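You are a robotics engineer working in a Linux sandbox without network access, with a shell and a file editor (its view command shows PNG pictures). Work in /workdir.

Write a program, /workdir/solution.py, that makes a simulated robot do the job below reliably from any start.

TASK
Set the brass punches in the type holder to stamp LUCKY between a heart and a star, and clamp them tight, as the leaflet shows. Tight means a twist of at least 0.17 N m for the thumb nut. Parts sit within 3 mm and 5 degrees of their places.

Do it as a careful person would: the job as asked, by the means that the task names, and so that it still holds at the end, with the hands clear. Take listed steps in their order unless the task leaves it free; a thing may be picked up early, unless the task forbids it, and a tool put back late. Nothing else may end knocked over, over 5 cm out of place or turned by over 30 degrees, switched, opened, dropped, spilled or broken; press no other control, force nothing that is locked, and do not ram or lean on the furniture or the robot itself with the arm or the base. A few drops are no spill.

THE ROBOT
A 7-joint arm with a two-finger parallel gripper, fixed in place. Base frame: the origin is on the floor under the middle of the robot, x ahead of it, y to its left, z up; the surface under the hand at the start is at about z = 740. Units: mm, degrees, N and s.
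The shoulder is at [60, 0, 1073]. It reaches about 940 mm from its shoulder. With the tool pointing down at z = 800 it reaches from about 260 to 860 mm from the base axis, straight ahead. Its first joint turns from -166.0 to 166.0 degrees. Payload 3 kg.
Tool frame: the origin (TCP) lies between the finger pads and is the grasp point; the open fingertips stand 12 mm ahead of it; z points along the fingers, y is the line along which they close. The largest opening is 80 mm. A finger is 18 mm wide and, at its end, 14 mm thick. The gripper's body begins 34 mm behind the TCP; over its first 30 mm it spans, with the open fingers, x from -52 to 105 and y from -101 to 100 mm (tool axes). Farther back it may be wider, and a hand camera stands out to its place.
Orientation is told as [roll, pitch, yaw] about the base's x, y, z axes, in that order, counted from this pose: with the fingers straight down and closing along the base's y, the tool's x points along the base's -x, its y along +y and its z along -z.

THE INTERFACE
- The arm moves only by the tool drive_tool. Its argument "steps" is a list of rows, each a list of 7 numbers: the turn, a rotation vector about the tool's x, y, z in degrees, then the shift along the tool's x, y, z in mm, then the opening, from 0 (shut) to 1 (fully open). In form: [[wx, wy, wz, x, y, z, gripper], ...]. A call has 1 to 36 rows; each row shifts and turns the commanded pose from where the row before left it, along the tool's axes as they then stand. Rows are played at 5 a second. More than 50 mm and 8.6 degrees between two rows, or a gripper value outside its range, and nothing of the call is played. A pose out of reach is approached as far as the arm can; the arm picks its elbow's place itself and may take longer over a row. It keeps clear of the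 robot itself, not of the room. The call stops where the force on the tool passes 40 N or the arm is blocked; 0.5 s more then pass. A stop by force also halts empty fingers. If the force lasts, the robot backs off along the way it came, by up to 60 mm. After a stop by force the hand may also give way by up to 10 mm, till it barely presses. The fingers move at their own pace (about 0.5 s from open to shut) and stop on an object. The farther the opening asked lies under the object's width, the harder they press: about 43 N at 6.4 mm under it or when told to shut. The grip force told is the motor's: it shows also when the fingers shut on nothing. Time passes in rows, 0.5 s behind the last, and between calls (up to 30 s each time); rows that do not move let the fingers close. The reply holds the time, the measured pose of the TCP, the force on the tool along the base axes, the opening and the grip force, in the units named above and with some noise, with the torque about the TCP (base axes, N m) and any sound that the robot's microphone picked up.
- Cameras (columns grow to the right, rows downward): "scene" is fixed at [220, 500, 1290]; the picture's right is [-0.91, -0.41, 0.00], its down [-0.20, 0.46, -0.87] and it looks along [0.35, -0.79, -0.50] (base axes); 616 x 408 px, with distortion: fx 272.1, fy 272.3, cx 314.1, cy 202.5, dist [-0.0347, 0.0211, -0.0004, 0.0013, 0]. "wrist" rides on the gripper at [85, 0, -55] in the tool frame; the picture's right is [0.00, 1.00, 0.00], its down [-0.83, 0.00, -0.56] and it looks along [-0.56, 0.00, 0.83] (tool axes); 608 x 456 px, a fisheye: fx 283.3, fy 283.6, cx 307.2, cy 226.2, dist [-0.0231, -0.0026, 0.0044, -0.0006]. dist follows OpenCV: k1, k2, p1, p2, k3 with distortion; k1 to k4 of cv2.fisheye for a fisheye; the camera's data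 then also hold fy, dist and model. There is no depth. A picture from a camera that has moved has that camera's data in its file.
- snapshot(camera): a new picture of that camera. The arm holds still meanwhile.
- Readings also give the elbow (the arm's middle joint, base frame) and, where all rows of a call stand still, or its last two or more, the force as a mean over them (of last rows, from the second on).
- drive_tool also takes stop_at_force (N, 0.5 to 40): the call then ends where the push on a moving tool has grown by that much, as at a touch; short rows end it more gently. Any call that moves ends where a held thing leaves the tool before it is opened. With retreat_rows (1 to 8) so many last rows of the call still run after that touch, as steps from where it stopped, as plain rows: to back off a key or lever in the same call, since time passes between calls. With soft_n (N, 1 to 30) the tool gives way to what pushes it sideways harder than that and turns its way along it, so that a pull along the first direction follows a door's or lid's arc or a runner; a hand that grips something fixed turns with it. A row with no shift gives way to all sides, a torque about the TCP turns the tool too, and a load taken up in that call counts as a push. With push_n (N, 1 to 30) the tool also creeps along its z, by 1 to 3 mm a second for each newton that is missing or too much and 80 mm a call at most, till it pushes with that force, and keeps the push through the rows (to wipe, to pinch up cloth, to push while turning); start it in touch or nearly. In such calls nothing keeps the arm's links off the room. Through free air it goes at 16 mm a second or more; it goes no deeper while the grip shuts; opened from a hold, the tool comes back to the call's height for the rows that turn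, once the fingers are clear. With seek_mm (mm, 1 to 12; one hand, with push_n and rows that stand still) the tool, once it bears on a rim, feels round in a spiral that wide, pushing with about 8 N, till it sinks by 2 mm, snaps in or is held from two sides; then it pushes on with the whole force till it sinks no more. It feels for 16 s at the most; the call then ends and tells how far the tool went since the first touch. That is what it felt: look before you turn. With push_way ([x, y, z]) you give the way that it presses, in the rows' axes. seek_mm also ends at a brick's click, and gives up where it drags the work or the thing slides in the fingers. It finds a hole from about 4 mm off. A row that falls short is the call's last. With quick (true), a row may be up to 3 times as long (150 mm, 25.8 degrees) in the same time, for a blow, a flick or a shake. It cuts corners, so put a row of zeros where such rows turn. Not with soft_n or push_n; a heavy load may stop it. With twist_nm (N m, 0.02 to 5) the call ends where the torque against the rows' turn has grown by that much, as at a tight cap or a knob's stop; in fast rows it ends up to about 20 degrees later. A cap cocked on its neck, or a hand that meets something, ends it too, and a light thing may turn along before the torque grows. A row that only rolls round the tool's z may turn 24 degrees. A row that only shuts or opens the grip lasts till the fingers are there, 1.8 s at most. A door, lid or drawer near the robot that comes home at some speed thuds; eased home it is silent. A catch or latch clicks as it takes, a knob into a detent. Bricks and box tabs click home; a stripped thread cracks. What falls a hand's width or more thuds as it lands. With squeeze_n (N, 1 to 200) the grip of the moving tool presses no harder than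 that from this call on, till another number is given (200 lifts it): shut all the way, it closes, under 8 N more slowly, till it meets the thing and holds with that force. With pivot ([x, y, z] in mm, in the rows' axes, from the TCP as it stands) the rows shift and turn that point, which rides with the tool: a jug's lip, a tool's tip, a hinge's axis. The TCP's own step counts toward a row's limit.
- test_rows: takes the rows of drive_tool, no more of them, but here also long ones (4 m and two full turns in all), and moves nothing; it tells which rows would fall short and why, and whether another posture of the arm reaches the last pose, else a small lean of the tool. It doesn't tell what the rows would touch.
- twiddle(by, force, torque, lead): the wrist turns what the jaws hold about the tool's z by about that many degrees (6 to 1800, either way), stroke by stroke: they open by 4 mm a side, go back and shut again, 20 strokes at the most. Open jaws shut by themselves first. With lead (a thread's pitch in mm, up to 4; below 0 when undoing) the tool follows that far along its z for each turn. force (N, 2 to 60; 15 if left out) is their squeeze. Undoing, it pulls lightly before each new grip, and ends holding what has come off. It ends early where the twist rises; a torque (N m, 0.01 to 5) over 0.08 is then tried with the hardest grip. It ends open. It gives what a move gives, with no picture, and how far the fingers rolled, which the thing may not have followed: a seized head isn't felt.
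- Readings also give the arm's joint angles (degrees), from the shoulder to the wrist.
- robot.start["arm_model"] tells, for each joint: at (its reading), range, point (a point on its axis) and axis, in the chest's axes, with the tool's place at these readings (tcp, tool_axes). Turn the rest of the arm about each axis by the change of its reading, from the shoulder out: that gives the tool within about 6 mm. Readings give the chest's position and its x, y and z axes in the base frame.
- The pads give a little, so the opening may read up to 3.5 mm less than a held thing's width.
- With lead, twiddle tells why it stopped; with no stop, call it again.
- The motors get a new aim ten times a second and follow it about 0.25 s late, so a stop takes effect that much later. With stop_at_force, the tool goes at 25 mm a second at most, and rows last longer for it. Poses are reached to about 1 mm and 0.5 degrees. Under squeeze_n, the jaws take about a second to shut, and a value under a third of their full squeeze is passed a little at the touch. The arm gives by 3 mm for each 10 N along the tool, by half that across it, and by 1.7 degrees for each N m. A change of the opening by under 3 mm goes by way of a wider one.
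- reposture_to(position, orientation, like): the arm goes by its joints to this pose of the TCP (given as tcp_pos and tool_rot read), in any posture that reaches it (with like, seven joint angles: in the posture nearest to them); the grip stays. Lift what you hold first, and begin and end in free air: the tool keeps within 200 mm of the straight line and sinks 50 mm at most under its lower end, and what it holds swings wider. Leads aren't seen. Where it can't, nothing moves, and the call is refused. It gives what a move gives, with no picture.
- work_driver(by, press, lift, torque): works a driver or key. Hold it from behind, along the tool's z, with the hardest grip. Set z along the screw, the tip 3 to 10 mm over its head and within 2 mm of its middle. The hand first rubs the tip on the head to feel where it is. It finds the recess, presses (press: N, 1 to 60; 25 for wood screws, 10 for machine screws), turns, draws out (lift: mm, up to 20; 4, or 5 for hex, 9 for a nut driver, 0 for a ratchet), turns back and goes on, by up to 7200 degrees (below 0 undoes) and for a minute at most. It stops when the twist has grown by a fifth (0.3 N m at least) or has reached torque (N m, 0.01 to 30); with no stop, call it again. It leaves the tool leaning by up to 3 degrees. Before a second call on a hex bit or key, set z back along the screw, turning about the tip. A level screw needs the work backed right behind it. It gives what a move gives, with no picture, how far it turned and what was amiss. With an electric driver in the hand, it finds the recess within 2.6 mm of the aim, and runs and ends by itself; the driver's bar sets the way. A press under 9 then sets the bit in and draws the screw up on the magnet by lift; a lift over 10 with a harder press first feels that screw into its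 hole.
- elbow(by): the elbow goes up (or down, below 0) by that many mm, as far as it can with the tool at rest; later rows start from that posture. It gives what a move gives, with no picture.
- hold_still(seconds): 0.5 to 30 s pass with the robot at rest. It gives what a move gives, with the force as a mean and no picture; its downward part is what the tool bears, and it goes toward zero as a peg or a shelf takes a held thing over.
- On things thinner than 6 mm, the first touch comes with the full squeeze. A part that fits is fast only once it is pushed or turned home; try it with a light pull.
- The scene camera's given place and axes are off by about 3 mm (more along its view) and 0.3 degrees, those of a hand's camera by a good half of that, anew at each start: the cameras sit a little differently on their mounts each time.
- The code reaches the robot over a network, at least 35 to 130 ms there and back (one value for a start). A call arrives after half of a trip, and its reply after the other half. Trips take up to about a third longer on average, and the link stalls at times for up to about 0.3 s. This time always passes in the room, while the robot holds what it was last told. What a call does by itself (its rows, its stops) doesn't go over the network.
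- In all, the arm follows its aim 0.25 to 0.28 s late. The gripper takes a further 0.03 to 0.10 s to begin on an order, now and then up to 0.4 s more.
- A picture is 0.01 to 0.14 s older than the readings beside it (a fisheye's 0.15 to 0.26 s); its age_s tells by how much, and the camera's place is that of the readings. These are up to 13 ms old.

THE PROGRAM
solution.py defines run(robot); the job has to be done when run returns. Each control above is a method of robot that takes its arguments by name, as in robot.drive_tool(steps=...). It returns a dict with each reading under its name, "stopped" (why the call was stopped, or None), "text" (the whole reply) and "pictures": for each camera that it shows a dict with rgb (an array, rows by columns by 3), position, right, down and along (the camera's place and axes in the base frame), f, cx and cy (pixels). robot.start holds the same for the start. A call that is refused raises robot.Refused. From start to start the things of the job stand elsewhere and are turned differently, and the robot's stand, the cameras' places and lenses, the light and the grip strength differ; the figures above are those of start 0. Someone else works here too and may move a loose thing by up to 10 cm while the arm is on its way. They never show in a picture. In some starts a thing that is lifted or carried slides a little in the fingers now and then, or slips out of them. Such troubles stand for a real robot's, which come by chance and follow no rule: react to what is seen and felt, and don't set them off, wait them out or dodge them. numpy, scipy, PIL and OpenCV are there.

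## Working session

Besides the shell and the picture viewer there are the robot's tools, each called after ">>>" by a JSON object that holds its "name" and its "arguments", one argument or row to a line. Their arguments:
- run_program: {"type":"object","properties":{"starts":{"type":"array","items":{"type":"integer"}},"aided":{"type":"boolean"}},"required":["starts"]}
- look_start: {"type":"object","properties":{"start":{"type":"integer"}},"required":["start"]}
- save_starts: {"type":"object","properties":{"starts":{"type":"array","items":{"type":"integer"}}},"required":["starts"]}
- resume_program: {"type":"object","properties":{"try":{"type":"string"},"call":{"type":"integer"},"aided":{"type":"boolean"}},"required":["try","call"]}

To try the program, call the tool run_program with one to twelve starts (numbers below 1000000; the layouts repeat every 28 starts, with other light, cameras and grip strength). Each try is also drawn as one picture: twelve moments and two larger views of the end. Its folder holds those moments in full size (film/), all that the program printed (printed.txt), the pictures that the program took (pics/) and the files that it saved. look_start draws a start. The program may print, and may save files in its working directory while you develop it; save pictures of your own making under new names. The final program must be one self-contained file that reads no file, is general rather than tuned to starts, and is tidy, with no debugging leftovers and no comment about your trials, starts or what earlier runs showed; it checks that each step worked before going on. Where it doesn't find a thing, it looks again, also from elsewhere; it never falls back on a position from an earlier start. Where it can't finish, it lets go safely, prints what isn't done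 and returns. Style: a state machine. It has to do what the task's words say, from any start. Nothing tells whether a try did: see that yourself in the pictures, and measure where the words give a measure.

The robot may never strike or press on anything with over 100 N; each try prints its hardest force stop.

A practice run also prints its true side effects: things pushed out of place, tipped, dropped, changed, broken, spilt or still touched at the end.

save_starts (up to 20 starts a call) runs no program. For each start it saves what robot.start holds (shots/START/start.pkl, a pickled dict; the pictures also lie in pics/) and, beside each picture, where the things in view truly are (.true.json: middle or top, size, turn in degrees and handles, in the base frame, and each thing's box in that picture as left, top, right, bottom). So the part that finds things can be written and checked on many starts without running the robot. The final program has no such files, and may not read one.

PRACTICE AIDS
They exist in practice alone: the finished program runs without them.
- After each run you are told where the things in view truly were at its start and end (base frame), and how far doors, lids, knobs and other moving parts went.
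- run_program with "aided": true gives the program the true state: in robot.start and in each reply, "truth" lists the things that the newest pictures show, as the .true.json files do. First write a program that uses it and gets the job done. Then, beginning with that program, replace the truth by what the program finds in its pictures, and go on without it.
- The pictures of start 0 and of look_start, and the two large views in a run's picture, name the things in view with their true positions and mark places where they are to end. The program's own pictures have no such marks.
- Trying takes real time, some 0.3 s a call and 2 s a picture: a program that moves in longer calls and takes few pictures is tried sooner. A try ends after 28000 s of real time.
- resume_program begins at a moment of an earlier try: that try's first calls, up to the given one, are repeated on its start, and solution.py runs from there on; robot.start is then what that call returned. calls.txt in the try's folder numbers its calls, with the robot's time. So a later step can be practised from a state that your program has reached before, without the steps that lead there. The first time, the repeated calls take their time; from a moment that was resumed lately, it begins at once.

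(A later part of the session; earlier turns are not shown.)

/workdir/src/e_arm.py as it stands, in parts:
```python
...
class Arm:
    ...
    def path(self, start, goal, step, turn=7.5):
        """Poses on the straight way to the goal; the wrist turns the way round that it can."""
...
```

View /workdir/runs/031_start100/film.png

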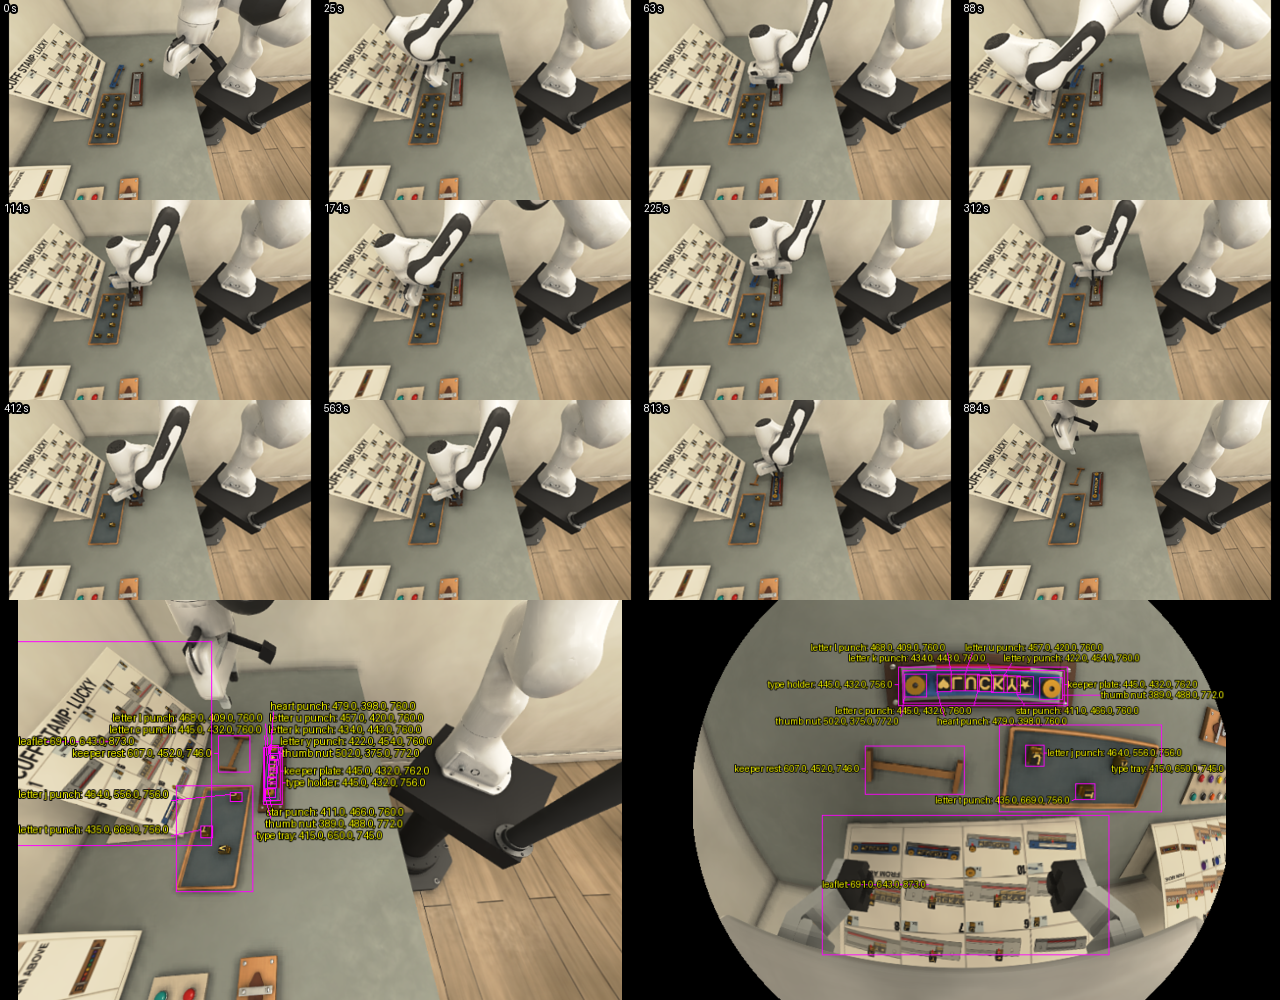

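```bash
cd /workdir && sed -n 1000,1300p solution.py
```

```text
def keeper_grasps(at):
    """Across the plate, best near its middle; where it leans or is hemmed in, by an end or by one rail."""
    leans = [(leaning((0, 0, height), turn, roll, pitch), abs(pitch) / 10 + abs(roll) / 3 + (height + 2.5) / 2)
             for turn, roll, pitch, height in product((0, 180), range(-14, 15, 2), (0, -10, 10, 20), (-2.5, -1, 1, 2.5))
             if height + dip(roll, KEEPER_WIDTH / 2) - dip(pitch, FINGER_HALF_WIDTH) < 2.6]
    holds = [(x, 0, KEEPER_WIDTH) for x in (0, -12, 12, -30, 30, -55, 55, -80, 80)]
    holds += [(x, side * (KEEPER_WIDTH - KEEPER_RAIL) / 2, KEEPER_RAIL) for x in range(-40, 41, 20) for side in (-1, 1)]
    for x, y, breadth in holds:
        section = carry(at, list(product([x], (y - breadth / 2, y + breadth / 2), (0, KEEPER_HEIGHT))))
        under = pose(*section[:, :2].mean(0), section[:, 2].min(), yaw=yaw_of(at))
        _, width, rise = np.ptp(carry(inverse(under), section), axis=0)
        for lean, cost in leans:
            yield Grasp(inverse(at) @ under @ lean, width, cost + abs(x) / 8 + abs(y) / 2 + 0.8 * rise)


def nut_grasps():
    for turn, pitch in product(range(0, 360, 10), (0, 10, 20)):
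        yield Grasp(leaning((0, 0, NUT_GRIP), turn, 0, pitch), NUT_WIDTH, pitch / 2)


def resting_lean(held):
    """The hand's lean that brings a held part so near upright that it stands, or else lays it on a side."""
    up = held[:3, 2] if abs(held[1, 2]) < 0.7 else held[:3, 0]
    pitches = wrap(np.array([0, 90, -90, 180]) - bearing(up[[2, 0]]))
    possible = np.clip(pitches, LEAST_PITCH, MOST_PITCH)
    return pose(roll=np.degrees(np.arcsin(up[1]))) @ pose(pitch=possible[abs(possible - pitches) < 30][0])


def parking_lean(part, held):
    """The hand's turn and lean, in the holder's frame, for setting a held part down on the table."""
    if part == "keeper":
        roll = np.clip(np.degrees(np.arcsin(held[1, 2])), -20, 20)
        return pose(roll=roll, yaw=180) @ pose(pitch=elevation(held[:3, 0] * held[0, 0]))
    return pose(yaw=180 if abs(held[1, 2]) < 0.7 else 90) @ resting_lean(held)


def fallen_grasps(part, at):
    """Across any level width of a fallen part, best with a lean that lets the hand stand it up."""
    if part in NUTS:
        holds = [(side, (NUT_COLLAR + NUT_HEIGHT) / 2, NUT_WIDTH) for side in circle(1, 0, 1, GREY, 24).sides[:12]]
        holds.append(((0, 0, 1), NUT_HEIGHT / 2, NUT_HEIGHT))
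    else:
        holds = [((1, 0, 0), 11, PUNCH_WIDTH), ((0, 1, 0), 9, FOOT_LENGTH), ((0, 0, 1), GLYPH_Z / 2, GLYPH_Z)]
    top = carry(at, corners_of(part))[:, 2].max()
    for (axis, z, width), way, pitch, bite in product(holds, (-1, 1), (LEAST_PITCH, -20, 0, 20, 35, 43, MOST_PITCH),
                                                      (3, 4.5, 6, 7.5, 9, 11, 14, 17)):
        across, middle = way * at[:3, :3] @ axis, carry(at, [0, 0, z])
        roll = elevation(across)
        if abs(roll) < 40:
            frame = pose(*middle, roll=roll, yaw=bearing(across) - 90)
            tips = pose(-4 * np.sin(np.radians(pitch)), 0, top - middle[2] - dip(roll, width / 2) - bite, pitch=pitch)
            hand = inverse(at) @ frame @ tips @ pose(z=FINGERTIP)
            tilt_left = tilt_of(resting_lean(inverse(hand)) @ inverse(hand))
            yield Grasp(hand, width, tilt_left / 10 + abs(roll) / 8 + abs(pitch) / 50 + 30 / bite)


def grasps_for(part, at):
    if part == "keeper":
        return keeper_grasps(at)
    return fallen_grasps(part, at) if is_fallen(part, at) else nut_grasps() if part in NUTS else punch_grasps()


def is_fallen(part, at):
    return part != "keeper" and tilt_of(at) > (12 if part in NUTS else 7)


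def fingertips(opening, thickness):
    """The corners of the fingers' ends, in the hand's frame."""
    return np.array([(x, side * (opening / 2 + out), -FINGERTIP) for x, side, out in
                     product((-FINGER_HALF_WIDTH, FINGER_HALF_WIDTH), (-1, 1), (0, thickness))])


def hand_solid(opening):
    """Boxes round a finger, its knuckle, the gripper's body and the camera's bracket."""
    inner, wide = opening / 2, FINGER_HALF_WIDTH
    return np.array([((-wide, inner, -FINGERTIP), (wide, inner + FINGER_THICKNESS, 99)),
                     ((-13, inner + 4, 6), (13, inner + 29, 99)),
                     ((-25, -104, 34), (25, 104, 99)), ((-95, -25, 48), (54, 25, 99))])


def lowest_point(hand, opening):
    corners = np.array([corner for box in hand_solid(opening) for corner in product(*box.T)])
    return carry(hand, np.vstack([corners, corners * [1, -1, 1]]))[:, 2].min()


def clearance(hand, opening, points):
    """How far the open hand stays from the points."""
    if not len(points):
        return np.inf
    local, boxes = carry(inverse(hand), points), hand_solid(opening)
    local[:, 1] = abs(local[:, 1])
    beyond = np.maximum(boxes[:, 0] - local[:, None], local[:, None] - boxes[:, 1])
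    return float((np.linalg.norm(np.maximum(beyond, 0), axis=-1) + np.minimum(beyond.max(-1), 0)).min())


def box_points(boxes):
    """Points all over the tops of some boxes."""
    return np.array([(x, y, high[2]) for low, high in boxes
                     for x in np.linspace(low[0], high[0], int((high[0] - low[0]) / 3) + 2)
                     for y in np.linspace(low[1], high[1], int((high[1] - low[1]) / 3) + 2)])


HOLDER_POINTS = box_points([*HOLDER_BOXES, ((-124.5, -36.5, 0), (124.5, 36.5, BOARD_TOP))]
                           + [((x - 3, -3, 0), (x + 3, 3, STUD_TOP)) for x in (-STUD_X, STUD_X)])

# ---------------------------------------------------------------- the job

# Poses of the hand, in the holder's frame.
CALIBRATION_POSES = (pose(47, 0, 74), pose(-42, 0, 74), pose(0, 40, 107, pitch=25, yaw=90),
                     pose(40, 0, 74, yaw=180), pose(-50, 0, 74, yaw=180))
OVERVIEW_POSES = (pose(30, 45, 270, yaw=90), pose(-190, 40, 220, yaw=90), pose(250, 40, 220, yaw=90),
                  pose(0, -110, 220, yaw=90), pose(-30, 90, 220, yaw=0))
NUDGES = ((0, 0), (0, 0.7), (0, -0.7), (-0.8, 0), (0.8, 0), (-0.8, 1.2), (-0.8, -1.2), (-1.8, 0), (1.8, 0))
MOST_TRIES = 14


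class Job:
    """The state machine. Each state is a method that returns the next state, or None at the end."""

    def __init__(self, robot):
        self.robot, self.arm = robot, Arm(robot)
        self.holder = None
        self.done = []           # steps that were checked after they were made
        self.seen = {}           # where each loose part was seen last
        self.tries = Counter()
        self.part = "holder"     # what is being worked on
        self.views = []          # the pictures in which it was found
        self.grasp = None        # how it is to be gripped
        self.failed = []         # poses in which the hand did not get it
        self.held = None         # its pose in the hand

    def run(self):
        state = self.survey
        while state:
            try:
                state = state()
            except (Trouble, self.robot.Refused) as trouble:
                print(f"{self.part}, {state.__name__}: {trouble}")
                self.tries[self.part] += 1
                if state == self.finish:
                    break
                state = self.recover if self.tries[self.part] < MOST_TRIES else self.finish
        missing = [step for step in STEPS if step not in self.done]
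        print("Not done: " + ", ".join(missing) if missing else "The row is set and both nuts are tight.")

    # ------------------------------------------------------------ states: getting to know the bench

    def survey(self):
        arm = self.arm
        for spot in self.holder_leads():
            self.holder = find_holder(arm.look_at(spot, 300), spot)
            if self.holder is not None:
                return self.calibrate
        raise Trouble("not found")

    def calibrate(self):
        arm, rough, self.holder = self.arm, self.holder, None
        views = []
        for station in OVERVIEW_POSES[:1] + CALIBRATION_POSES:
            arm.travel(rough @ station)
            views.append(arm.look())
            if len(views) < 3:
                rough = refine(views, holder_edges, rough, (9, 9, 9, 0, 0, 5), (9, 6, 3, 2))[0]
        holder, mount, fit = calibrate(views, rough)
        leaflet = find_leaflet(views[0], holder) if arm.leaflet is None else arm.leaflet
        if fit < GOOD_FIT or leaflet is None:
            raise Trouble("the pictures of the holder and the leaflet don't agree")
        self.holder = arm.holder = holder
        arm.mount, arm.table, arm.leaflet = mount, holder[2, 3], leaflet
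        arm.bias = arm.bias + reading_bias(views)
        return self.choose

    def choose(self):
        for self.part in STEPS:
            if self.part not in self.done:
                return self.locate if self.tries[self.part] < MOST_TRIES else self.finish
        return self.finish

    # ------------------------------------------------------------ states: fetching a part

    def locate(self):
        """Looks for the part; after any trouble with it, from all round."""
        examined = []
        for lead in self.leads():
            spots = self.study(lead)
            if self.tries[self.part]:
                self.seen.pop(self.part, None)
                for spot in spots + [lead]:
                    if self.part not in self.seen and all(apart(spot, other) > 20 for other in examined):
                        examined.append(spot)
                        self.examine(spot)
            if self.part in self.seen:
                return self.approach
        self.seen.clear()
        raise Trouble("not found")

    def approach(self):
        """Comes down on the part in two stages, measuring it anew at each."""
        arm, at, seat = self.arm, self.seen[self.part], self.seat(self.part)
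        if self.part in NUTS and apart(at, seat) < 2.5 and not is_fallen(self.part, at):
            self.straddle_nut()
            return self.run_down
        if is_near(at, seat, self.part, 1.2):
            return self.verify
        self.grasp, arm.opening = self.plan_grasp(at)
        self.failed.append(at @ self.grasp.hand)
        arm.travel(at @ self.grasp.hand @ pose(z=45))
        self.glide_freely(self.measure() @ self.grasp.hand @ pose(z=14))
        self.measure()
        return self.pick

    def pick(self):
        arm, at = self.arm, self.seen[self.part]
        self.glide_freely(at @ self.grasp.hand, step=2.5)
        arm.grip(0)
        if not -3.5 < arm.width - self.grasp.width < 1.5:
            raise Trouble(f"the fingers hold {arm.width} mm")
        self.held = inverse(arm.hand) @ at
        self.held[1, 3] = inverse(self.grasp.hand)[1, 3]
        arm.corners = np.vstack([HAND_CORNERS, carry(self.held, corners_of(self.part))])
        arm.rise()
        self.failed.clear()
        if is_fallen(self.part, at):
            return self.park
        self.inspect()
        return self.set_punch if self.part in ROW else self.set_nut if self.part in NUTS else self.set_keeper

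    def park(self):
        """Sets the held part down on a free piece of the table, as upright as it can, to grip it afresh."""
        arm = self.arm
        hand = self.free_spot() @ parking_lean(self.part, self.held)
        hand = raised(hand, arm.table - carry(hand @ self.held, corners_of(self.part))[:, 2].min())
        arm.travel(hand)
        arm.glide(raised(hand, -4), step=2.5, touch=4)
        self.seen[self.part] = hand @ self.held
        self.let_go()
        self.tries[self.part] += 0.5
        return self.review

    def review(self):
        """Seeks the holder anew if it was moved, and takes back the last steps if their parts were."""
        arm = self.arm
        view = arm.look_at(self.seat(self.done[-1] if self.done else ROW[0]), 80, 0, 10)
        if self.part not in NUTS and not shows_holder(view, self.holder):
            self.part, self.holder, arm.holder = "holder", None, None
            raise Trouble("it has been moved")
        while self.done and not self.sits(self.done[-1]):
            part = self.done.pop()
            self.seen[part] = self.seat(part)
            self.tries[part] += 1
        return self.choose

    # ------------------------------------------------------------ states: putting it in place

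    def set_punch(self):
        """Lowers a punch into the pocket beside its place and slides it up to its neighbour."""
        arm, seat, last = self.arm, self.seat(self.part), self.part == ROW[-1]
        if not (self.bring_over(seat @ pose(x=3), 42) and shows_holder(arm.view, self.holder)):
            return self.park
        self.glide_freely(seat @ pose(3, 0, 17) @ inverse(self.held))
        self.lower_into(seat @ pose(x=0.7 if last else 3), 17, 6)
        if not last:
            slide = self.holder[:3, :3] @ [-8, 0, 0]
            arm.glide(raised(arm.hand, 1), step=1, give=2)
            if not arm.glide(pose(*slide) @ arm.hand, step=1, touch=4):
                raise Trouble("met no neighbour")
        arm.press(5)
        self.let_go()
        return self.verify

    def set_keeper(self):
        """Lowers the keeper over the studs and the punches as far as the fingertips allow."""
        arm, seat = self.arm, self.seat(self.part)
        if abs(wrap(yaw_of(arm.hand @ self.held) - yaw_of(seat))) > 90:
            self.held = self.held @ pose(yaw=180)
        if not self.bring_over(seat, 30):
            return self.park
        tips = carry(inverse(self.held), fingertips(arm.width, 4))
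        self.lower_into(seat, 17, max(2.0, -tips[:, 2].min()) + 1.5)
        self.let_go()
        return self.verify

    def set_nut(self):
        """Stands the nut on the tip of its stud, with the wrist wound back for a long first turn."""
        arm = self.arm
        start = self.seat(self.part) @ pose(z=STUD_TOP - 2 - SEATED_NUT)
        self.held = self.held @ pose(yaw=-yaw_of(self.held))
        start = start @ pose(yaw=arm.azimuth(start) + 170 - yaw_of(start))
        if not self.bring_over(start, 20):
            return self.park
        self.lower_into(start, 6, 1.2)
        arm.press(5)
        self.seen[self.part] = start
        self.held, arm.corners = None, HAND_CORNERS
        return self.run_down

    def run_down(self):
        """Spins the nut down its thread until it is snug."""
        arm = self.arm
```

```bash
cd /workdir && sed -n 1300,1580p solution.py; ls runs/031_start100 runs/031_start100/film; tail -30 runs/031_start100/calls.txt | cut -c1-260
```

```text
        arm = self.arm
        for _ in range(7):
            snug = arm.note(self.robot.twiddle(by=600, force=20, torque=SNUG_TORQUE, lead=THREAD_PITCH))
            self.straddle_nut()
            if snug:
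                return self.tighten
        raise Trouble("it doesn't get snug")

    def tighten(self):
        """Turns the nut on until two strokes have ended at a tight twist."""
        arm, tight_strokes = self.arm, 0
        for torque in TIGHT_TORQUES:
            tight_strokes += arm.wring(75, torque)
            arm.grip(NUT_OPENING)
            if tight_strokes == 2:
                arm.rise()
                return self.verify
            self.straddle_nut()
        raise Trouble("it doesn't get tight")

    def verify(self):
        self.seen[self.part] = self.seat(self.part)
        self.arm.look()
        if not self.sits(self.part):
            raise Trouble("it doesn't sit in its place")
        del self.seen[self.part]
        self.done.append(self.part)
        return self.choose

    # ------------------------------------------------------------ states: mishaps and the end

    def recover(self):
        arm = self.arm
        if self.holder is None:
            return self.survey
        if self.held is not None and arm.width > EMPTY_WIDTH:
            return self.park
        if self.held is not None:
            self.seen[self.part] = arm.hand @ self.held
        self.let_go()
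        return self.choose

    def finish(self):
        """Sets down whatever is still held, looks the work over and draws the hand back."""
        arm = self.arm
        if self.held is not None and arm.width > EMPTY_WIDTH:
            arm.glide(raised(arm.hand, arm.table - arm.hand[2, 3]), step=3, touch=4)
        self.let_go()
        if self.holder is not None:
            arm.look_at(self.holder, 90, 0, 10)
            self.done = [part for part in self.done if self.sits(part)]
            arm.travel(self.holder @ OVERVIEW_POSES[0])
        return None

    # ------------------------------------------------------------ looking

    def holder_leads(self):
        """Where the holder may be: by the first pictures, then all round the robot."""
        arm, pictures = self.arm, self.robot.start["pictures"]
        yield from holder_guesses(arm.look(), np.eye(4), 900, 4)[:2]
        yield from holder_guesses(View(pictures["scene"]), np.eye(4), 900, 4)[:2]
        for azimuth in (0, -40, 40):
            yield pose(*arm.shoulder, yaw=azimuth) @ pose(x=480)

    def leads(self):
        """Where the part may be: where it was, where a view from high up shows its like, or on the holder."""
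        arm = self.arm
        last = self.seen.pop(self.part, None)
        if last is not None:
            yield last
        for station in OVERVIEW_POSES:
            arm.opening = FULL_OPENING
            arm.travel(self.holder @ station)
            view = arm.look()
            spots = self.strays(view, arm.hand, 400)
            if last is not None:
                spots.sort(key=lambda spot: apart(spot, last))
            nuts = find_nuts(view, arm.hand, 400, arm.table)
            spots.sort(key=lambda spot: any(apart(spot, nut) < 20 for nut in nuts) != (self.part in NUTS))
            yield from filter(self.is_unknown, spots)
        for x in (0, -40, 40, -STUD_X, STUD_X):
            yield self.holder @ pose(x)

    def known(self):
        """All other parts whose places are known: (part, pose)."""
        places = {**self.seen, **{step: self.seat(step) for step in self.done}}
        return [(part, at) for part, at in places.items() if part != self.part]

    def is_unknown(self, spot):
        """Whether a spot lies on this job's part of the bench, and is not where a known part is."""
        x, y = (inverse(self.holder) @ spot)[:2, 3]
        return (abs(x - 40) < 450 and y > -260 and (inverse(self.arm.leaflet) @ spot)[2, 3] > -20
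                and all(distance(spot, at) > 10 for _, at in self.known()))

    def strays(self, view, around, radius):
        """Spots of the part's colour that no known part accounts for."""
        if self.part == "keeper":
            return keeper_spots(view, around, radius, self.arm.table)
        known = [(part, at) for part, at in self.known() if part != "keeper"]
        return brass_spots(view, around, radius, self.arm.table, known)

    def study(self, lead):
        """Notes the upright parts that a close view shows, and tells the spots where the part may be."""
        view, table = self.arm.look_at(lead, 100), self.arm.table
        if self.part in GLYPHS:
            found = {glyph: at for glyph, (at, _) in find_punches(view, lead, 110, table + TRAY_FLOOR).items()}
        else:
            finder = find_keepers if self.part == "keeper" else find_nuts
            loose = sorted(filter(self.is_unknown, finder(view, lead, 110, table)), key=lambda at: apart(at, lead))
            found = dict(zip([self.part], loose))
        self.seen.update({part: settled(view, at, np.add(floors_of(part), table))
                          for part, at in found.items() if part not in self.done})
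        self.views = [view]
        spots = sorted(filter(self.is_unknown, self.strays(view, lead, 120)), key=lambda spot: apart(spot, lead))
        return [at for part, at in found.items() if part == self.part] + spots

    def examine(self, spot):
        """Notes what three views from all round show at a spot, however it lies."""
        arm, part = self.arm, self.part
        twists = sorted((-80, 40, 160), reverse=bool(arm.twist() > 40))
        self.views = [arm.look_at(spot, 120 if part == "keeper" else 85, twist, 20) for twist in twists]
        at, fit = find_anyhow(self.views, part, spot, arm.table, self.known())
        if tilt_of(at) < 1.5 or part != "keeper" and not is_fallen(part, at):
            at = level(at, at[2, 3])
        if part in GLYPHS and tilt_of(at) < 30:
            part, at = read_punch(self.views, at)
        if fit > FAIR_FIT and part not in self.done:
            self.seen[part] = at

    def measure(self):
        """Corrects the pose of the part at rest by a new picture, which has to bear it out."""
        part, view, model = self.part, self.arm.look(), model_of(self.part)
        turn = 0 if part in NUTS else 5
        if part in GLYPHS and is_fallen(part, self.seen[part]):
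            model = punch_model()
        self.views.append(view)
        at = refine(self.views, model, self.seen[part], (4, 4, 4, 0, 0, turn), (7, 4, 2))[0]
        if tilt_of(at) > 2:
            good = refine([view], model, at, (1, 1, 1, 0, 0, 0))[1] > POOR_FIT
        else:
            at = settled(view, at, np.add(floors_of(part), self.arm.table))
            at, fit = refine([view], model, at, (2, 2, 0, 0, 0, turn))
            glyph, at = read_punch(self.views[-2:], at) if part in GLYPHS else (part, at)
            good = fit > FAIR_FIT and glyph == part and not (part in NUTS and is_upturned(view, at, fit))
        if not good:
            raise Trouble("it doesn't lie as it seemed to")
        self.seen[part] = at
        return at

    def inspect(self):
        """Measures how the part lies in the fingers: as it was gripped, or slid and tilted."""
        views, hand, model = [self.arm.look()], self.arm.hand, model_of(self.part)
        at, fit = refine(views, model, hand @ self.held, (1, 1, 0, 0, 0, 1 if self.part == "keeper" else 0))
        slides = [hand @ pose(x / 2, 0, -z / 2) @ self.held for x, z in product(range(-12, 13), range(15))]
        play = 3 if tilt_of(self.held) > 4 or self.part == "keeper" else 0  # flat pads keep a part square
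        slid, slid_fit = refine(views, model, best_guess(views, model, slides), (2, 1, 2, play, 1.5, play))
        self.held = inverse(hand) @ (slid if slid_fit > fit + 0.16 else at)

    def sits(self, part):
        """Whether the newest picture, or else one from another side, shows a part in its place."""
        arm, seat = self.arm, self.seat(part)
        return shows_seated(arm.view, part, seat) or any(
            shows_seated(arm.look_at(seat, 80, twist, 10), part, seat) for twist in (0, 90, -90))

    # ------------------------------------------------------------ planning

    def seat(self, part):
        if part in ROW:
            return self.holder @ pose((ROW.index(part) + 0.5) * PUNCH_WIDTH - POCKET_END, 0, POCKET_FLOOR)
        if part in NUTS:
            return self.holder @ pose(STUD_X * (2 * NUTS.index(part) - 1), 0, SEATED_NUT)
        return self.holder @ pose(z=POCKET_FLOOR + SHOULDER_Z)

    def obstacles(self, views, around, radius, at):
        """Points of all that stands near a place, apart from the part itself at its pose."""
        points = np.vstack([clutter(views, around, radius, self.arm.table, [(self.part, at)]),
                            carry(self.holder, HOLDER_POINTS)]
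                           + [carry(frame, box_points(boxes_of(part))) for part, frame in self.known()])
        return points[np.linalg.norm(points - around[:3, 3], axis=1) < radius]

    def plan_grasp(self, at):
        """The best grasp that the arm can take, and how wide to open for it."""
        arm = self.arm
        points = self.obstacles(self.views, at, 130 if self.part == "keeper" or is_fallen(self.part, at) else 80, at)
        if self.part == "keeper":
            points = np.vstack([points, carry(at, box_points(KEEPER_BOXES))])
        bottom = carry(at, corners_of(self.part))[:, 2].min() - arm.table
        floor = arm.table + (TRAY_FLOOR if abs(bottom - TRAY_FLOOR) < 2 else 0)
        best = np.inf, None, None
        for grasp in sorted(grasps_for(self.part, at), key=lambda grasp: grasp.cost):
            hand = at @ grasp.hand
            if grasp.cost >= best[0] or not arm.can_take(hand) or self.leans_off_bench(hand):
                continue
            failures = sum(distance(hand, other) < 8 and angle_between(hand, other) < 12 for other in self.failed)
            for margin in (6, 4, 2.5):
                opening = grasp.width + 2 * margin
                if lowest_point(hand, opening) > floor + 0.6:
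                    room = min(clearance(hand, opening, points), margin - 0.5)
                    cost = (grasp.cost + (5.5 - room) ** 2 / 4 + 8 * (room < 0) + 4 * failures
                            + abs(arm.twist(hand) - arm.twist()) / 400)
                    if cost < best[0]:
                        best = cost, grasp, opening
        if best[1] is None:
            raise Trouble("it is out of reach")
        return best[1:]

    def leans_off_bench(self, hand):
        return tilt_of(hand) > 28 and abs(carry(inverse(self.holder) @ hand, [0, 0, 300])[0]) > 400

    def free_spot(self):
        """A place on the table in front of the holder where a picture shows room for a leaning hand."""
        arm, middle = self.arm, self.holder @ pose(y=-105)
        view = arm.look_at(middle, TRAVEL_HEIGHT, 0, -30)
        points = self.obstacles([view], middle, 260, arm.hand @ self.held)

        def room(spot):
            beyond = abs(carry(inverse(spot), points)[:, :2]) - [100, 15]
            return min(np.linalg.norm(np.maximum(beyond, 0), axis=1).min(), 45) - apart(spot, middle) / 100

        return max((middle @ pose(x, y) for x in range(-120, 121, 20) for y in (-50, -25, 0, 20)), key=room)

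    # ------------------------------------------------------------ handling

    def glide_freely(self, goal, step=4.0):
        if self.arm.glide(goal, step) and distance(self.arm.hand, goal) > 2:
            raise Trouble("the hand met something")

    def bring_over(self, place, height):
        """Carries the part over its place; tells whether it can be set as it lies in the fingers."""
        arm = self.arm
        if not self.is_well_held():
            return False
        arm.travel(raised(place, height) @ inverse(self.held))
        self.inspect()
        return self.is_well_held()

    def is_well_held(self):
        hand = inverse(self.held)
        slide = hand[:3, 3] - self.grasp.hand[:3, 3]
        if abs(self.arm.width - self.grasp.width) > 3.5:
            return False
        if self.part in NUTS:
            return tilt_of(hand) < 4 and np.linalg.norm(slide) < 2.5
        if self.part == "keeper":
            return abs(hand[1, 1]) > 0.95 and abs(hand[0, 3]) < 45 and self.grasp.width > KEEPER_WIDTH - 3
        return abs(hand[1, 1]) > 0.95 and -2.5 < slide[0] < 6 and slide[2] < 6.5

    def lower_into(self, place, height, tolerance):
        """Lowers the part until it is felt to go in, trying a little aside where it stands on a rim."""
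        arm = self.arm
        for nudge in NUDGES:
            goal = place @ pose(*nudge) @ inverse(self.held)
            self.glide_freely(raised(goal, height))
            arm.glide(raised(goal, -4), step=2, touch=5, give=2)
            if arm.hand[2, 3] - goal[2, 3] < tolerance:
                return
        raise Trouble("it doesn't go in")

    def straddle_nut(self):
        """Stands the open fingers round the nut on its stud, ready to turn it."""
        arm, over = self.arm, self.seat(self.part) @ pose(z=NUT_GRIP + FINGERTIP + 1.5)
        hand = pose(*over[:3, 3], yaw=arm.azimuth(over) + np.clip(arm.twist(), 0, 170))
        arm.opening = NUT_OPENING
        if distance(arm.hand, hand) > 15:
            arm.travel(hand)
        self.glide_freely(hand)

    def let_go(self):
        arm = self.arm
        arm.aim = arm.hand
        arm.grip(arm.opening or min(arm.width + 12, FULL_OPENING))
        self.held, arm.corners = None, HAND_CORNERS
        arm.rise()


def run(robot):
    Job(robot).run()
runs/031_start100:
calls.txt
film
film.png
pics
printed.txt
solution.py

runs/031_start100/film:
00_0s.png
01_25s.png
02_63s.png
03_88s.png
04_114s.png
05_174s.png
06_225s.png
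07_312s.png
08_412s.png
09_563s.png
10_813s.png
11_884s.png
351 814.9 s drive_tool
352 817.3 s drive_tool
353 826.3 s drive_tool
354 827.8 s drive_tool
355 830.6 s drive_tool
356 840.0 s drive_tool
357 841.5 s drive_tool
358 844.1 s drive_tool
359 853.1 s drive_tool
360 854.7 s drive_tool
361 857.5 s drive_tool
362 862.1 s drive_tool
363 863.7 s drive_tool
364 865.3 s drive_tool
365 867.6 s drive_tool
366 869.2 s drive_tool
367 870.4 s drive_tool
368 871.1 s drive_tool
369 871.2 s snapshot
370 872.6 s drive_tool
371 873.8 s drive_tool
372 874.6 s drive_tool
373 874.6 s snapshot
374 875.7 s drive_tool
375 876.5 s drive_tool
376 876.5 s snapshot
377 879.9 s drive_tool
378 880.6 s drive_tool
379 880.7 s snapshot
380 884.1 s drive_tool
```

```bash
cd /workdir && ls runs/031_start100/pics | tail -8; ls runs/031_start100/pics | wc -l; cat runs/031_start100/pics/$(ls runs/031_start100/pics | grep json | tail -1) | head -c 900; echo; cat > /tmp/mont.py <<'E'
import glob,cv2,numpy as np
tiles=[]
for s in range(100,112):
    fs=sorted(glob.glob(f'/workdir/runs/031_start{s}/pics/*wrist.png'))
    im=cv2.imread(fs[-1])
    im=im[40:330,60:548].copy()
    cv2.putText(im,str(s),(5,22),0,0.7,(0,255,255),2)
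    tiles.append(im)
cv2.imwrite('/tmp/ends031.png',np.vstack([np.hstack(tiles[i:i+3]) for i in range(0,12,3)]))
E
python /tmp/mont.py; for s in 100 101 106 107 108; do cat runs/031_start$s/printed.txt; done
```

```text
418_wrist.json
418_wrist.png
422_wrist.json
422_wrist.png
425_wrist.json
425_wrist.png
428_wrist.json
428_wrist.png
168
{"position": [515.8, 367.9, 876.5], "right": [-0.6698, -0.7425, 0.0001], "down": [-0.6145, 0.5543, 0.5614], "along": [-0.4169, 0.3759, -0.8276], "f": 283.3, "cx": 307.2, "cy": 226.2, "fy": 283.6, "dist": [-0.0231, -0.0026, 0.0044, -0.0006], "model": "fisheye", "age_s": 0.183}
right nut, pick: the fingers are empty
The row is set and both nuts are tight.
L, approach: it doesn't lie as it seemed to
The row is set and both nuts are tight.
K, approach: it doesn't lie as it seemed to
The row is set and both nuts are tight.
C, set_punch: the fingers are empty
The row is set and both nuts are tight.
C, approach: it doesn't lie as it seemed to
The row is set and both nuts are tight.
```

View /tmp/ends031.png

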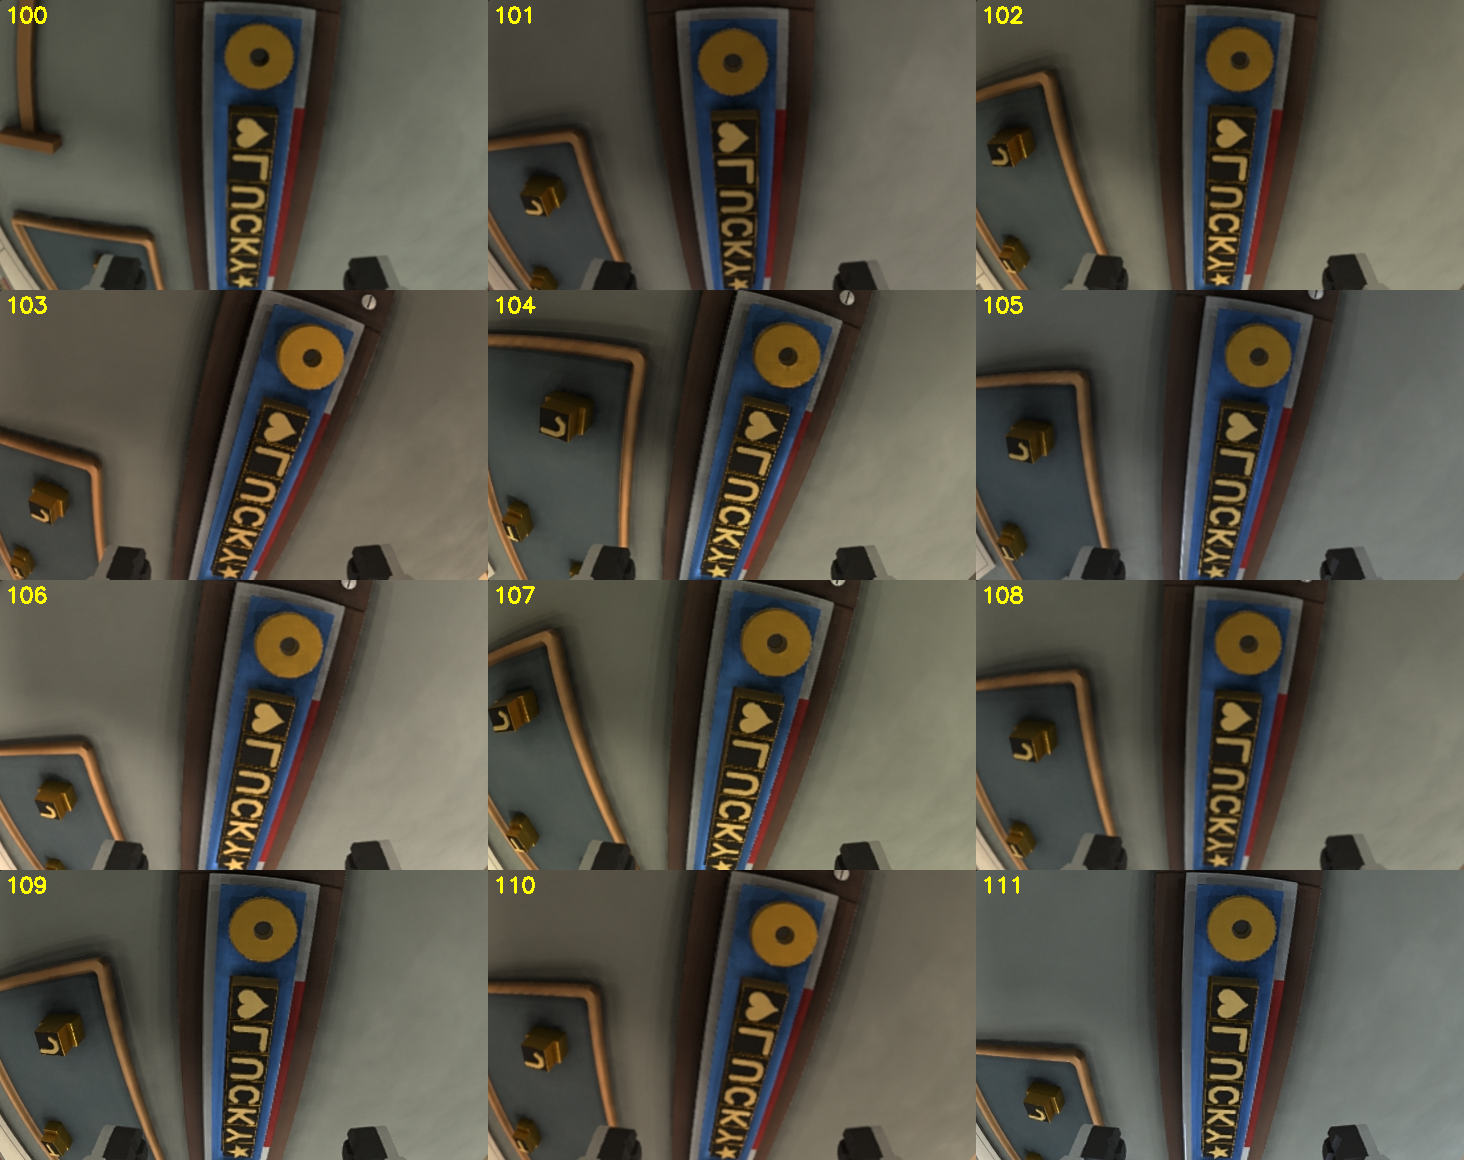

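```bash
cd /workdir && cat > /tmp/sheet.py <<'E'
import glob,cv2,numpy as np,sys,os
run,a,b=sys.argv[1],int(sys.argv[2]),int(sys.argv[3])
fs=[f for f in sorted(glob.glob(f'/workdir/runs/{run}/pics/*wrist.png'))][a:b]
tiles=[]
for i,f in enumerate(fs):
    im=cv2.resize(cv2.imread(f)[20:420,70:540],(282,240),interpolation=cv2.INTER_AREA)
    cv2.putText(im,f'{a+i}:'+os.path.basename(f)[:3],(5,18),0,0.55,(0,255,255),2)
    tiles.append(im)
while len(tiles)%6: tiles.append(np.zeros_like(tiles[0]))
cv2.imwrite(f'/tmp/sheet_{run}.png',np.vstack([np.hstack(tiles[i:i+6]) for i in range(0,len(tiles),6)]))
E
for s in 100 101 102 103 104 105 106 107 108 109 110 111; do echo $s $(ls runs/031_start$s/pics/*wrist.png | wc -l); done
python /tmp/sheet.py 031_start107 26 56; python /tmp/sheet.py 031_start100 66 84; python /tmp/sheet.py 031_start106 18 48
```

```text
100 83
101 83
102 76
103 76
104 77
105 77
106 92
107 94
108 83
109 77
110 77
111 77
```

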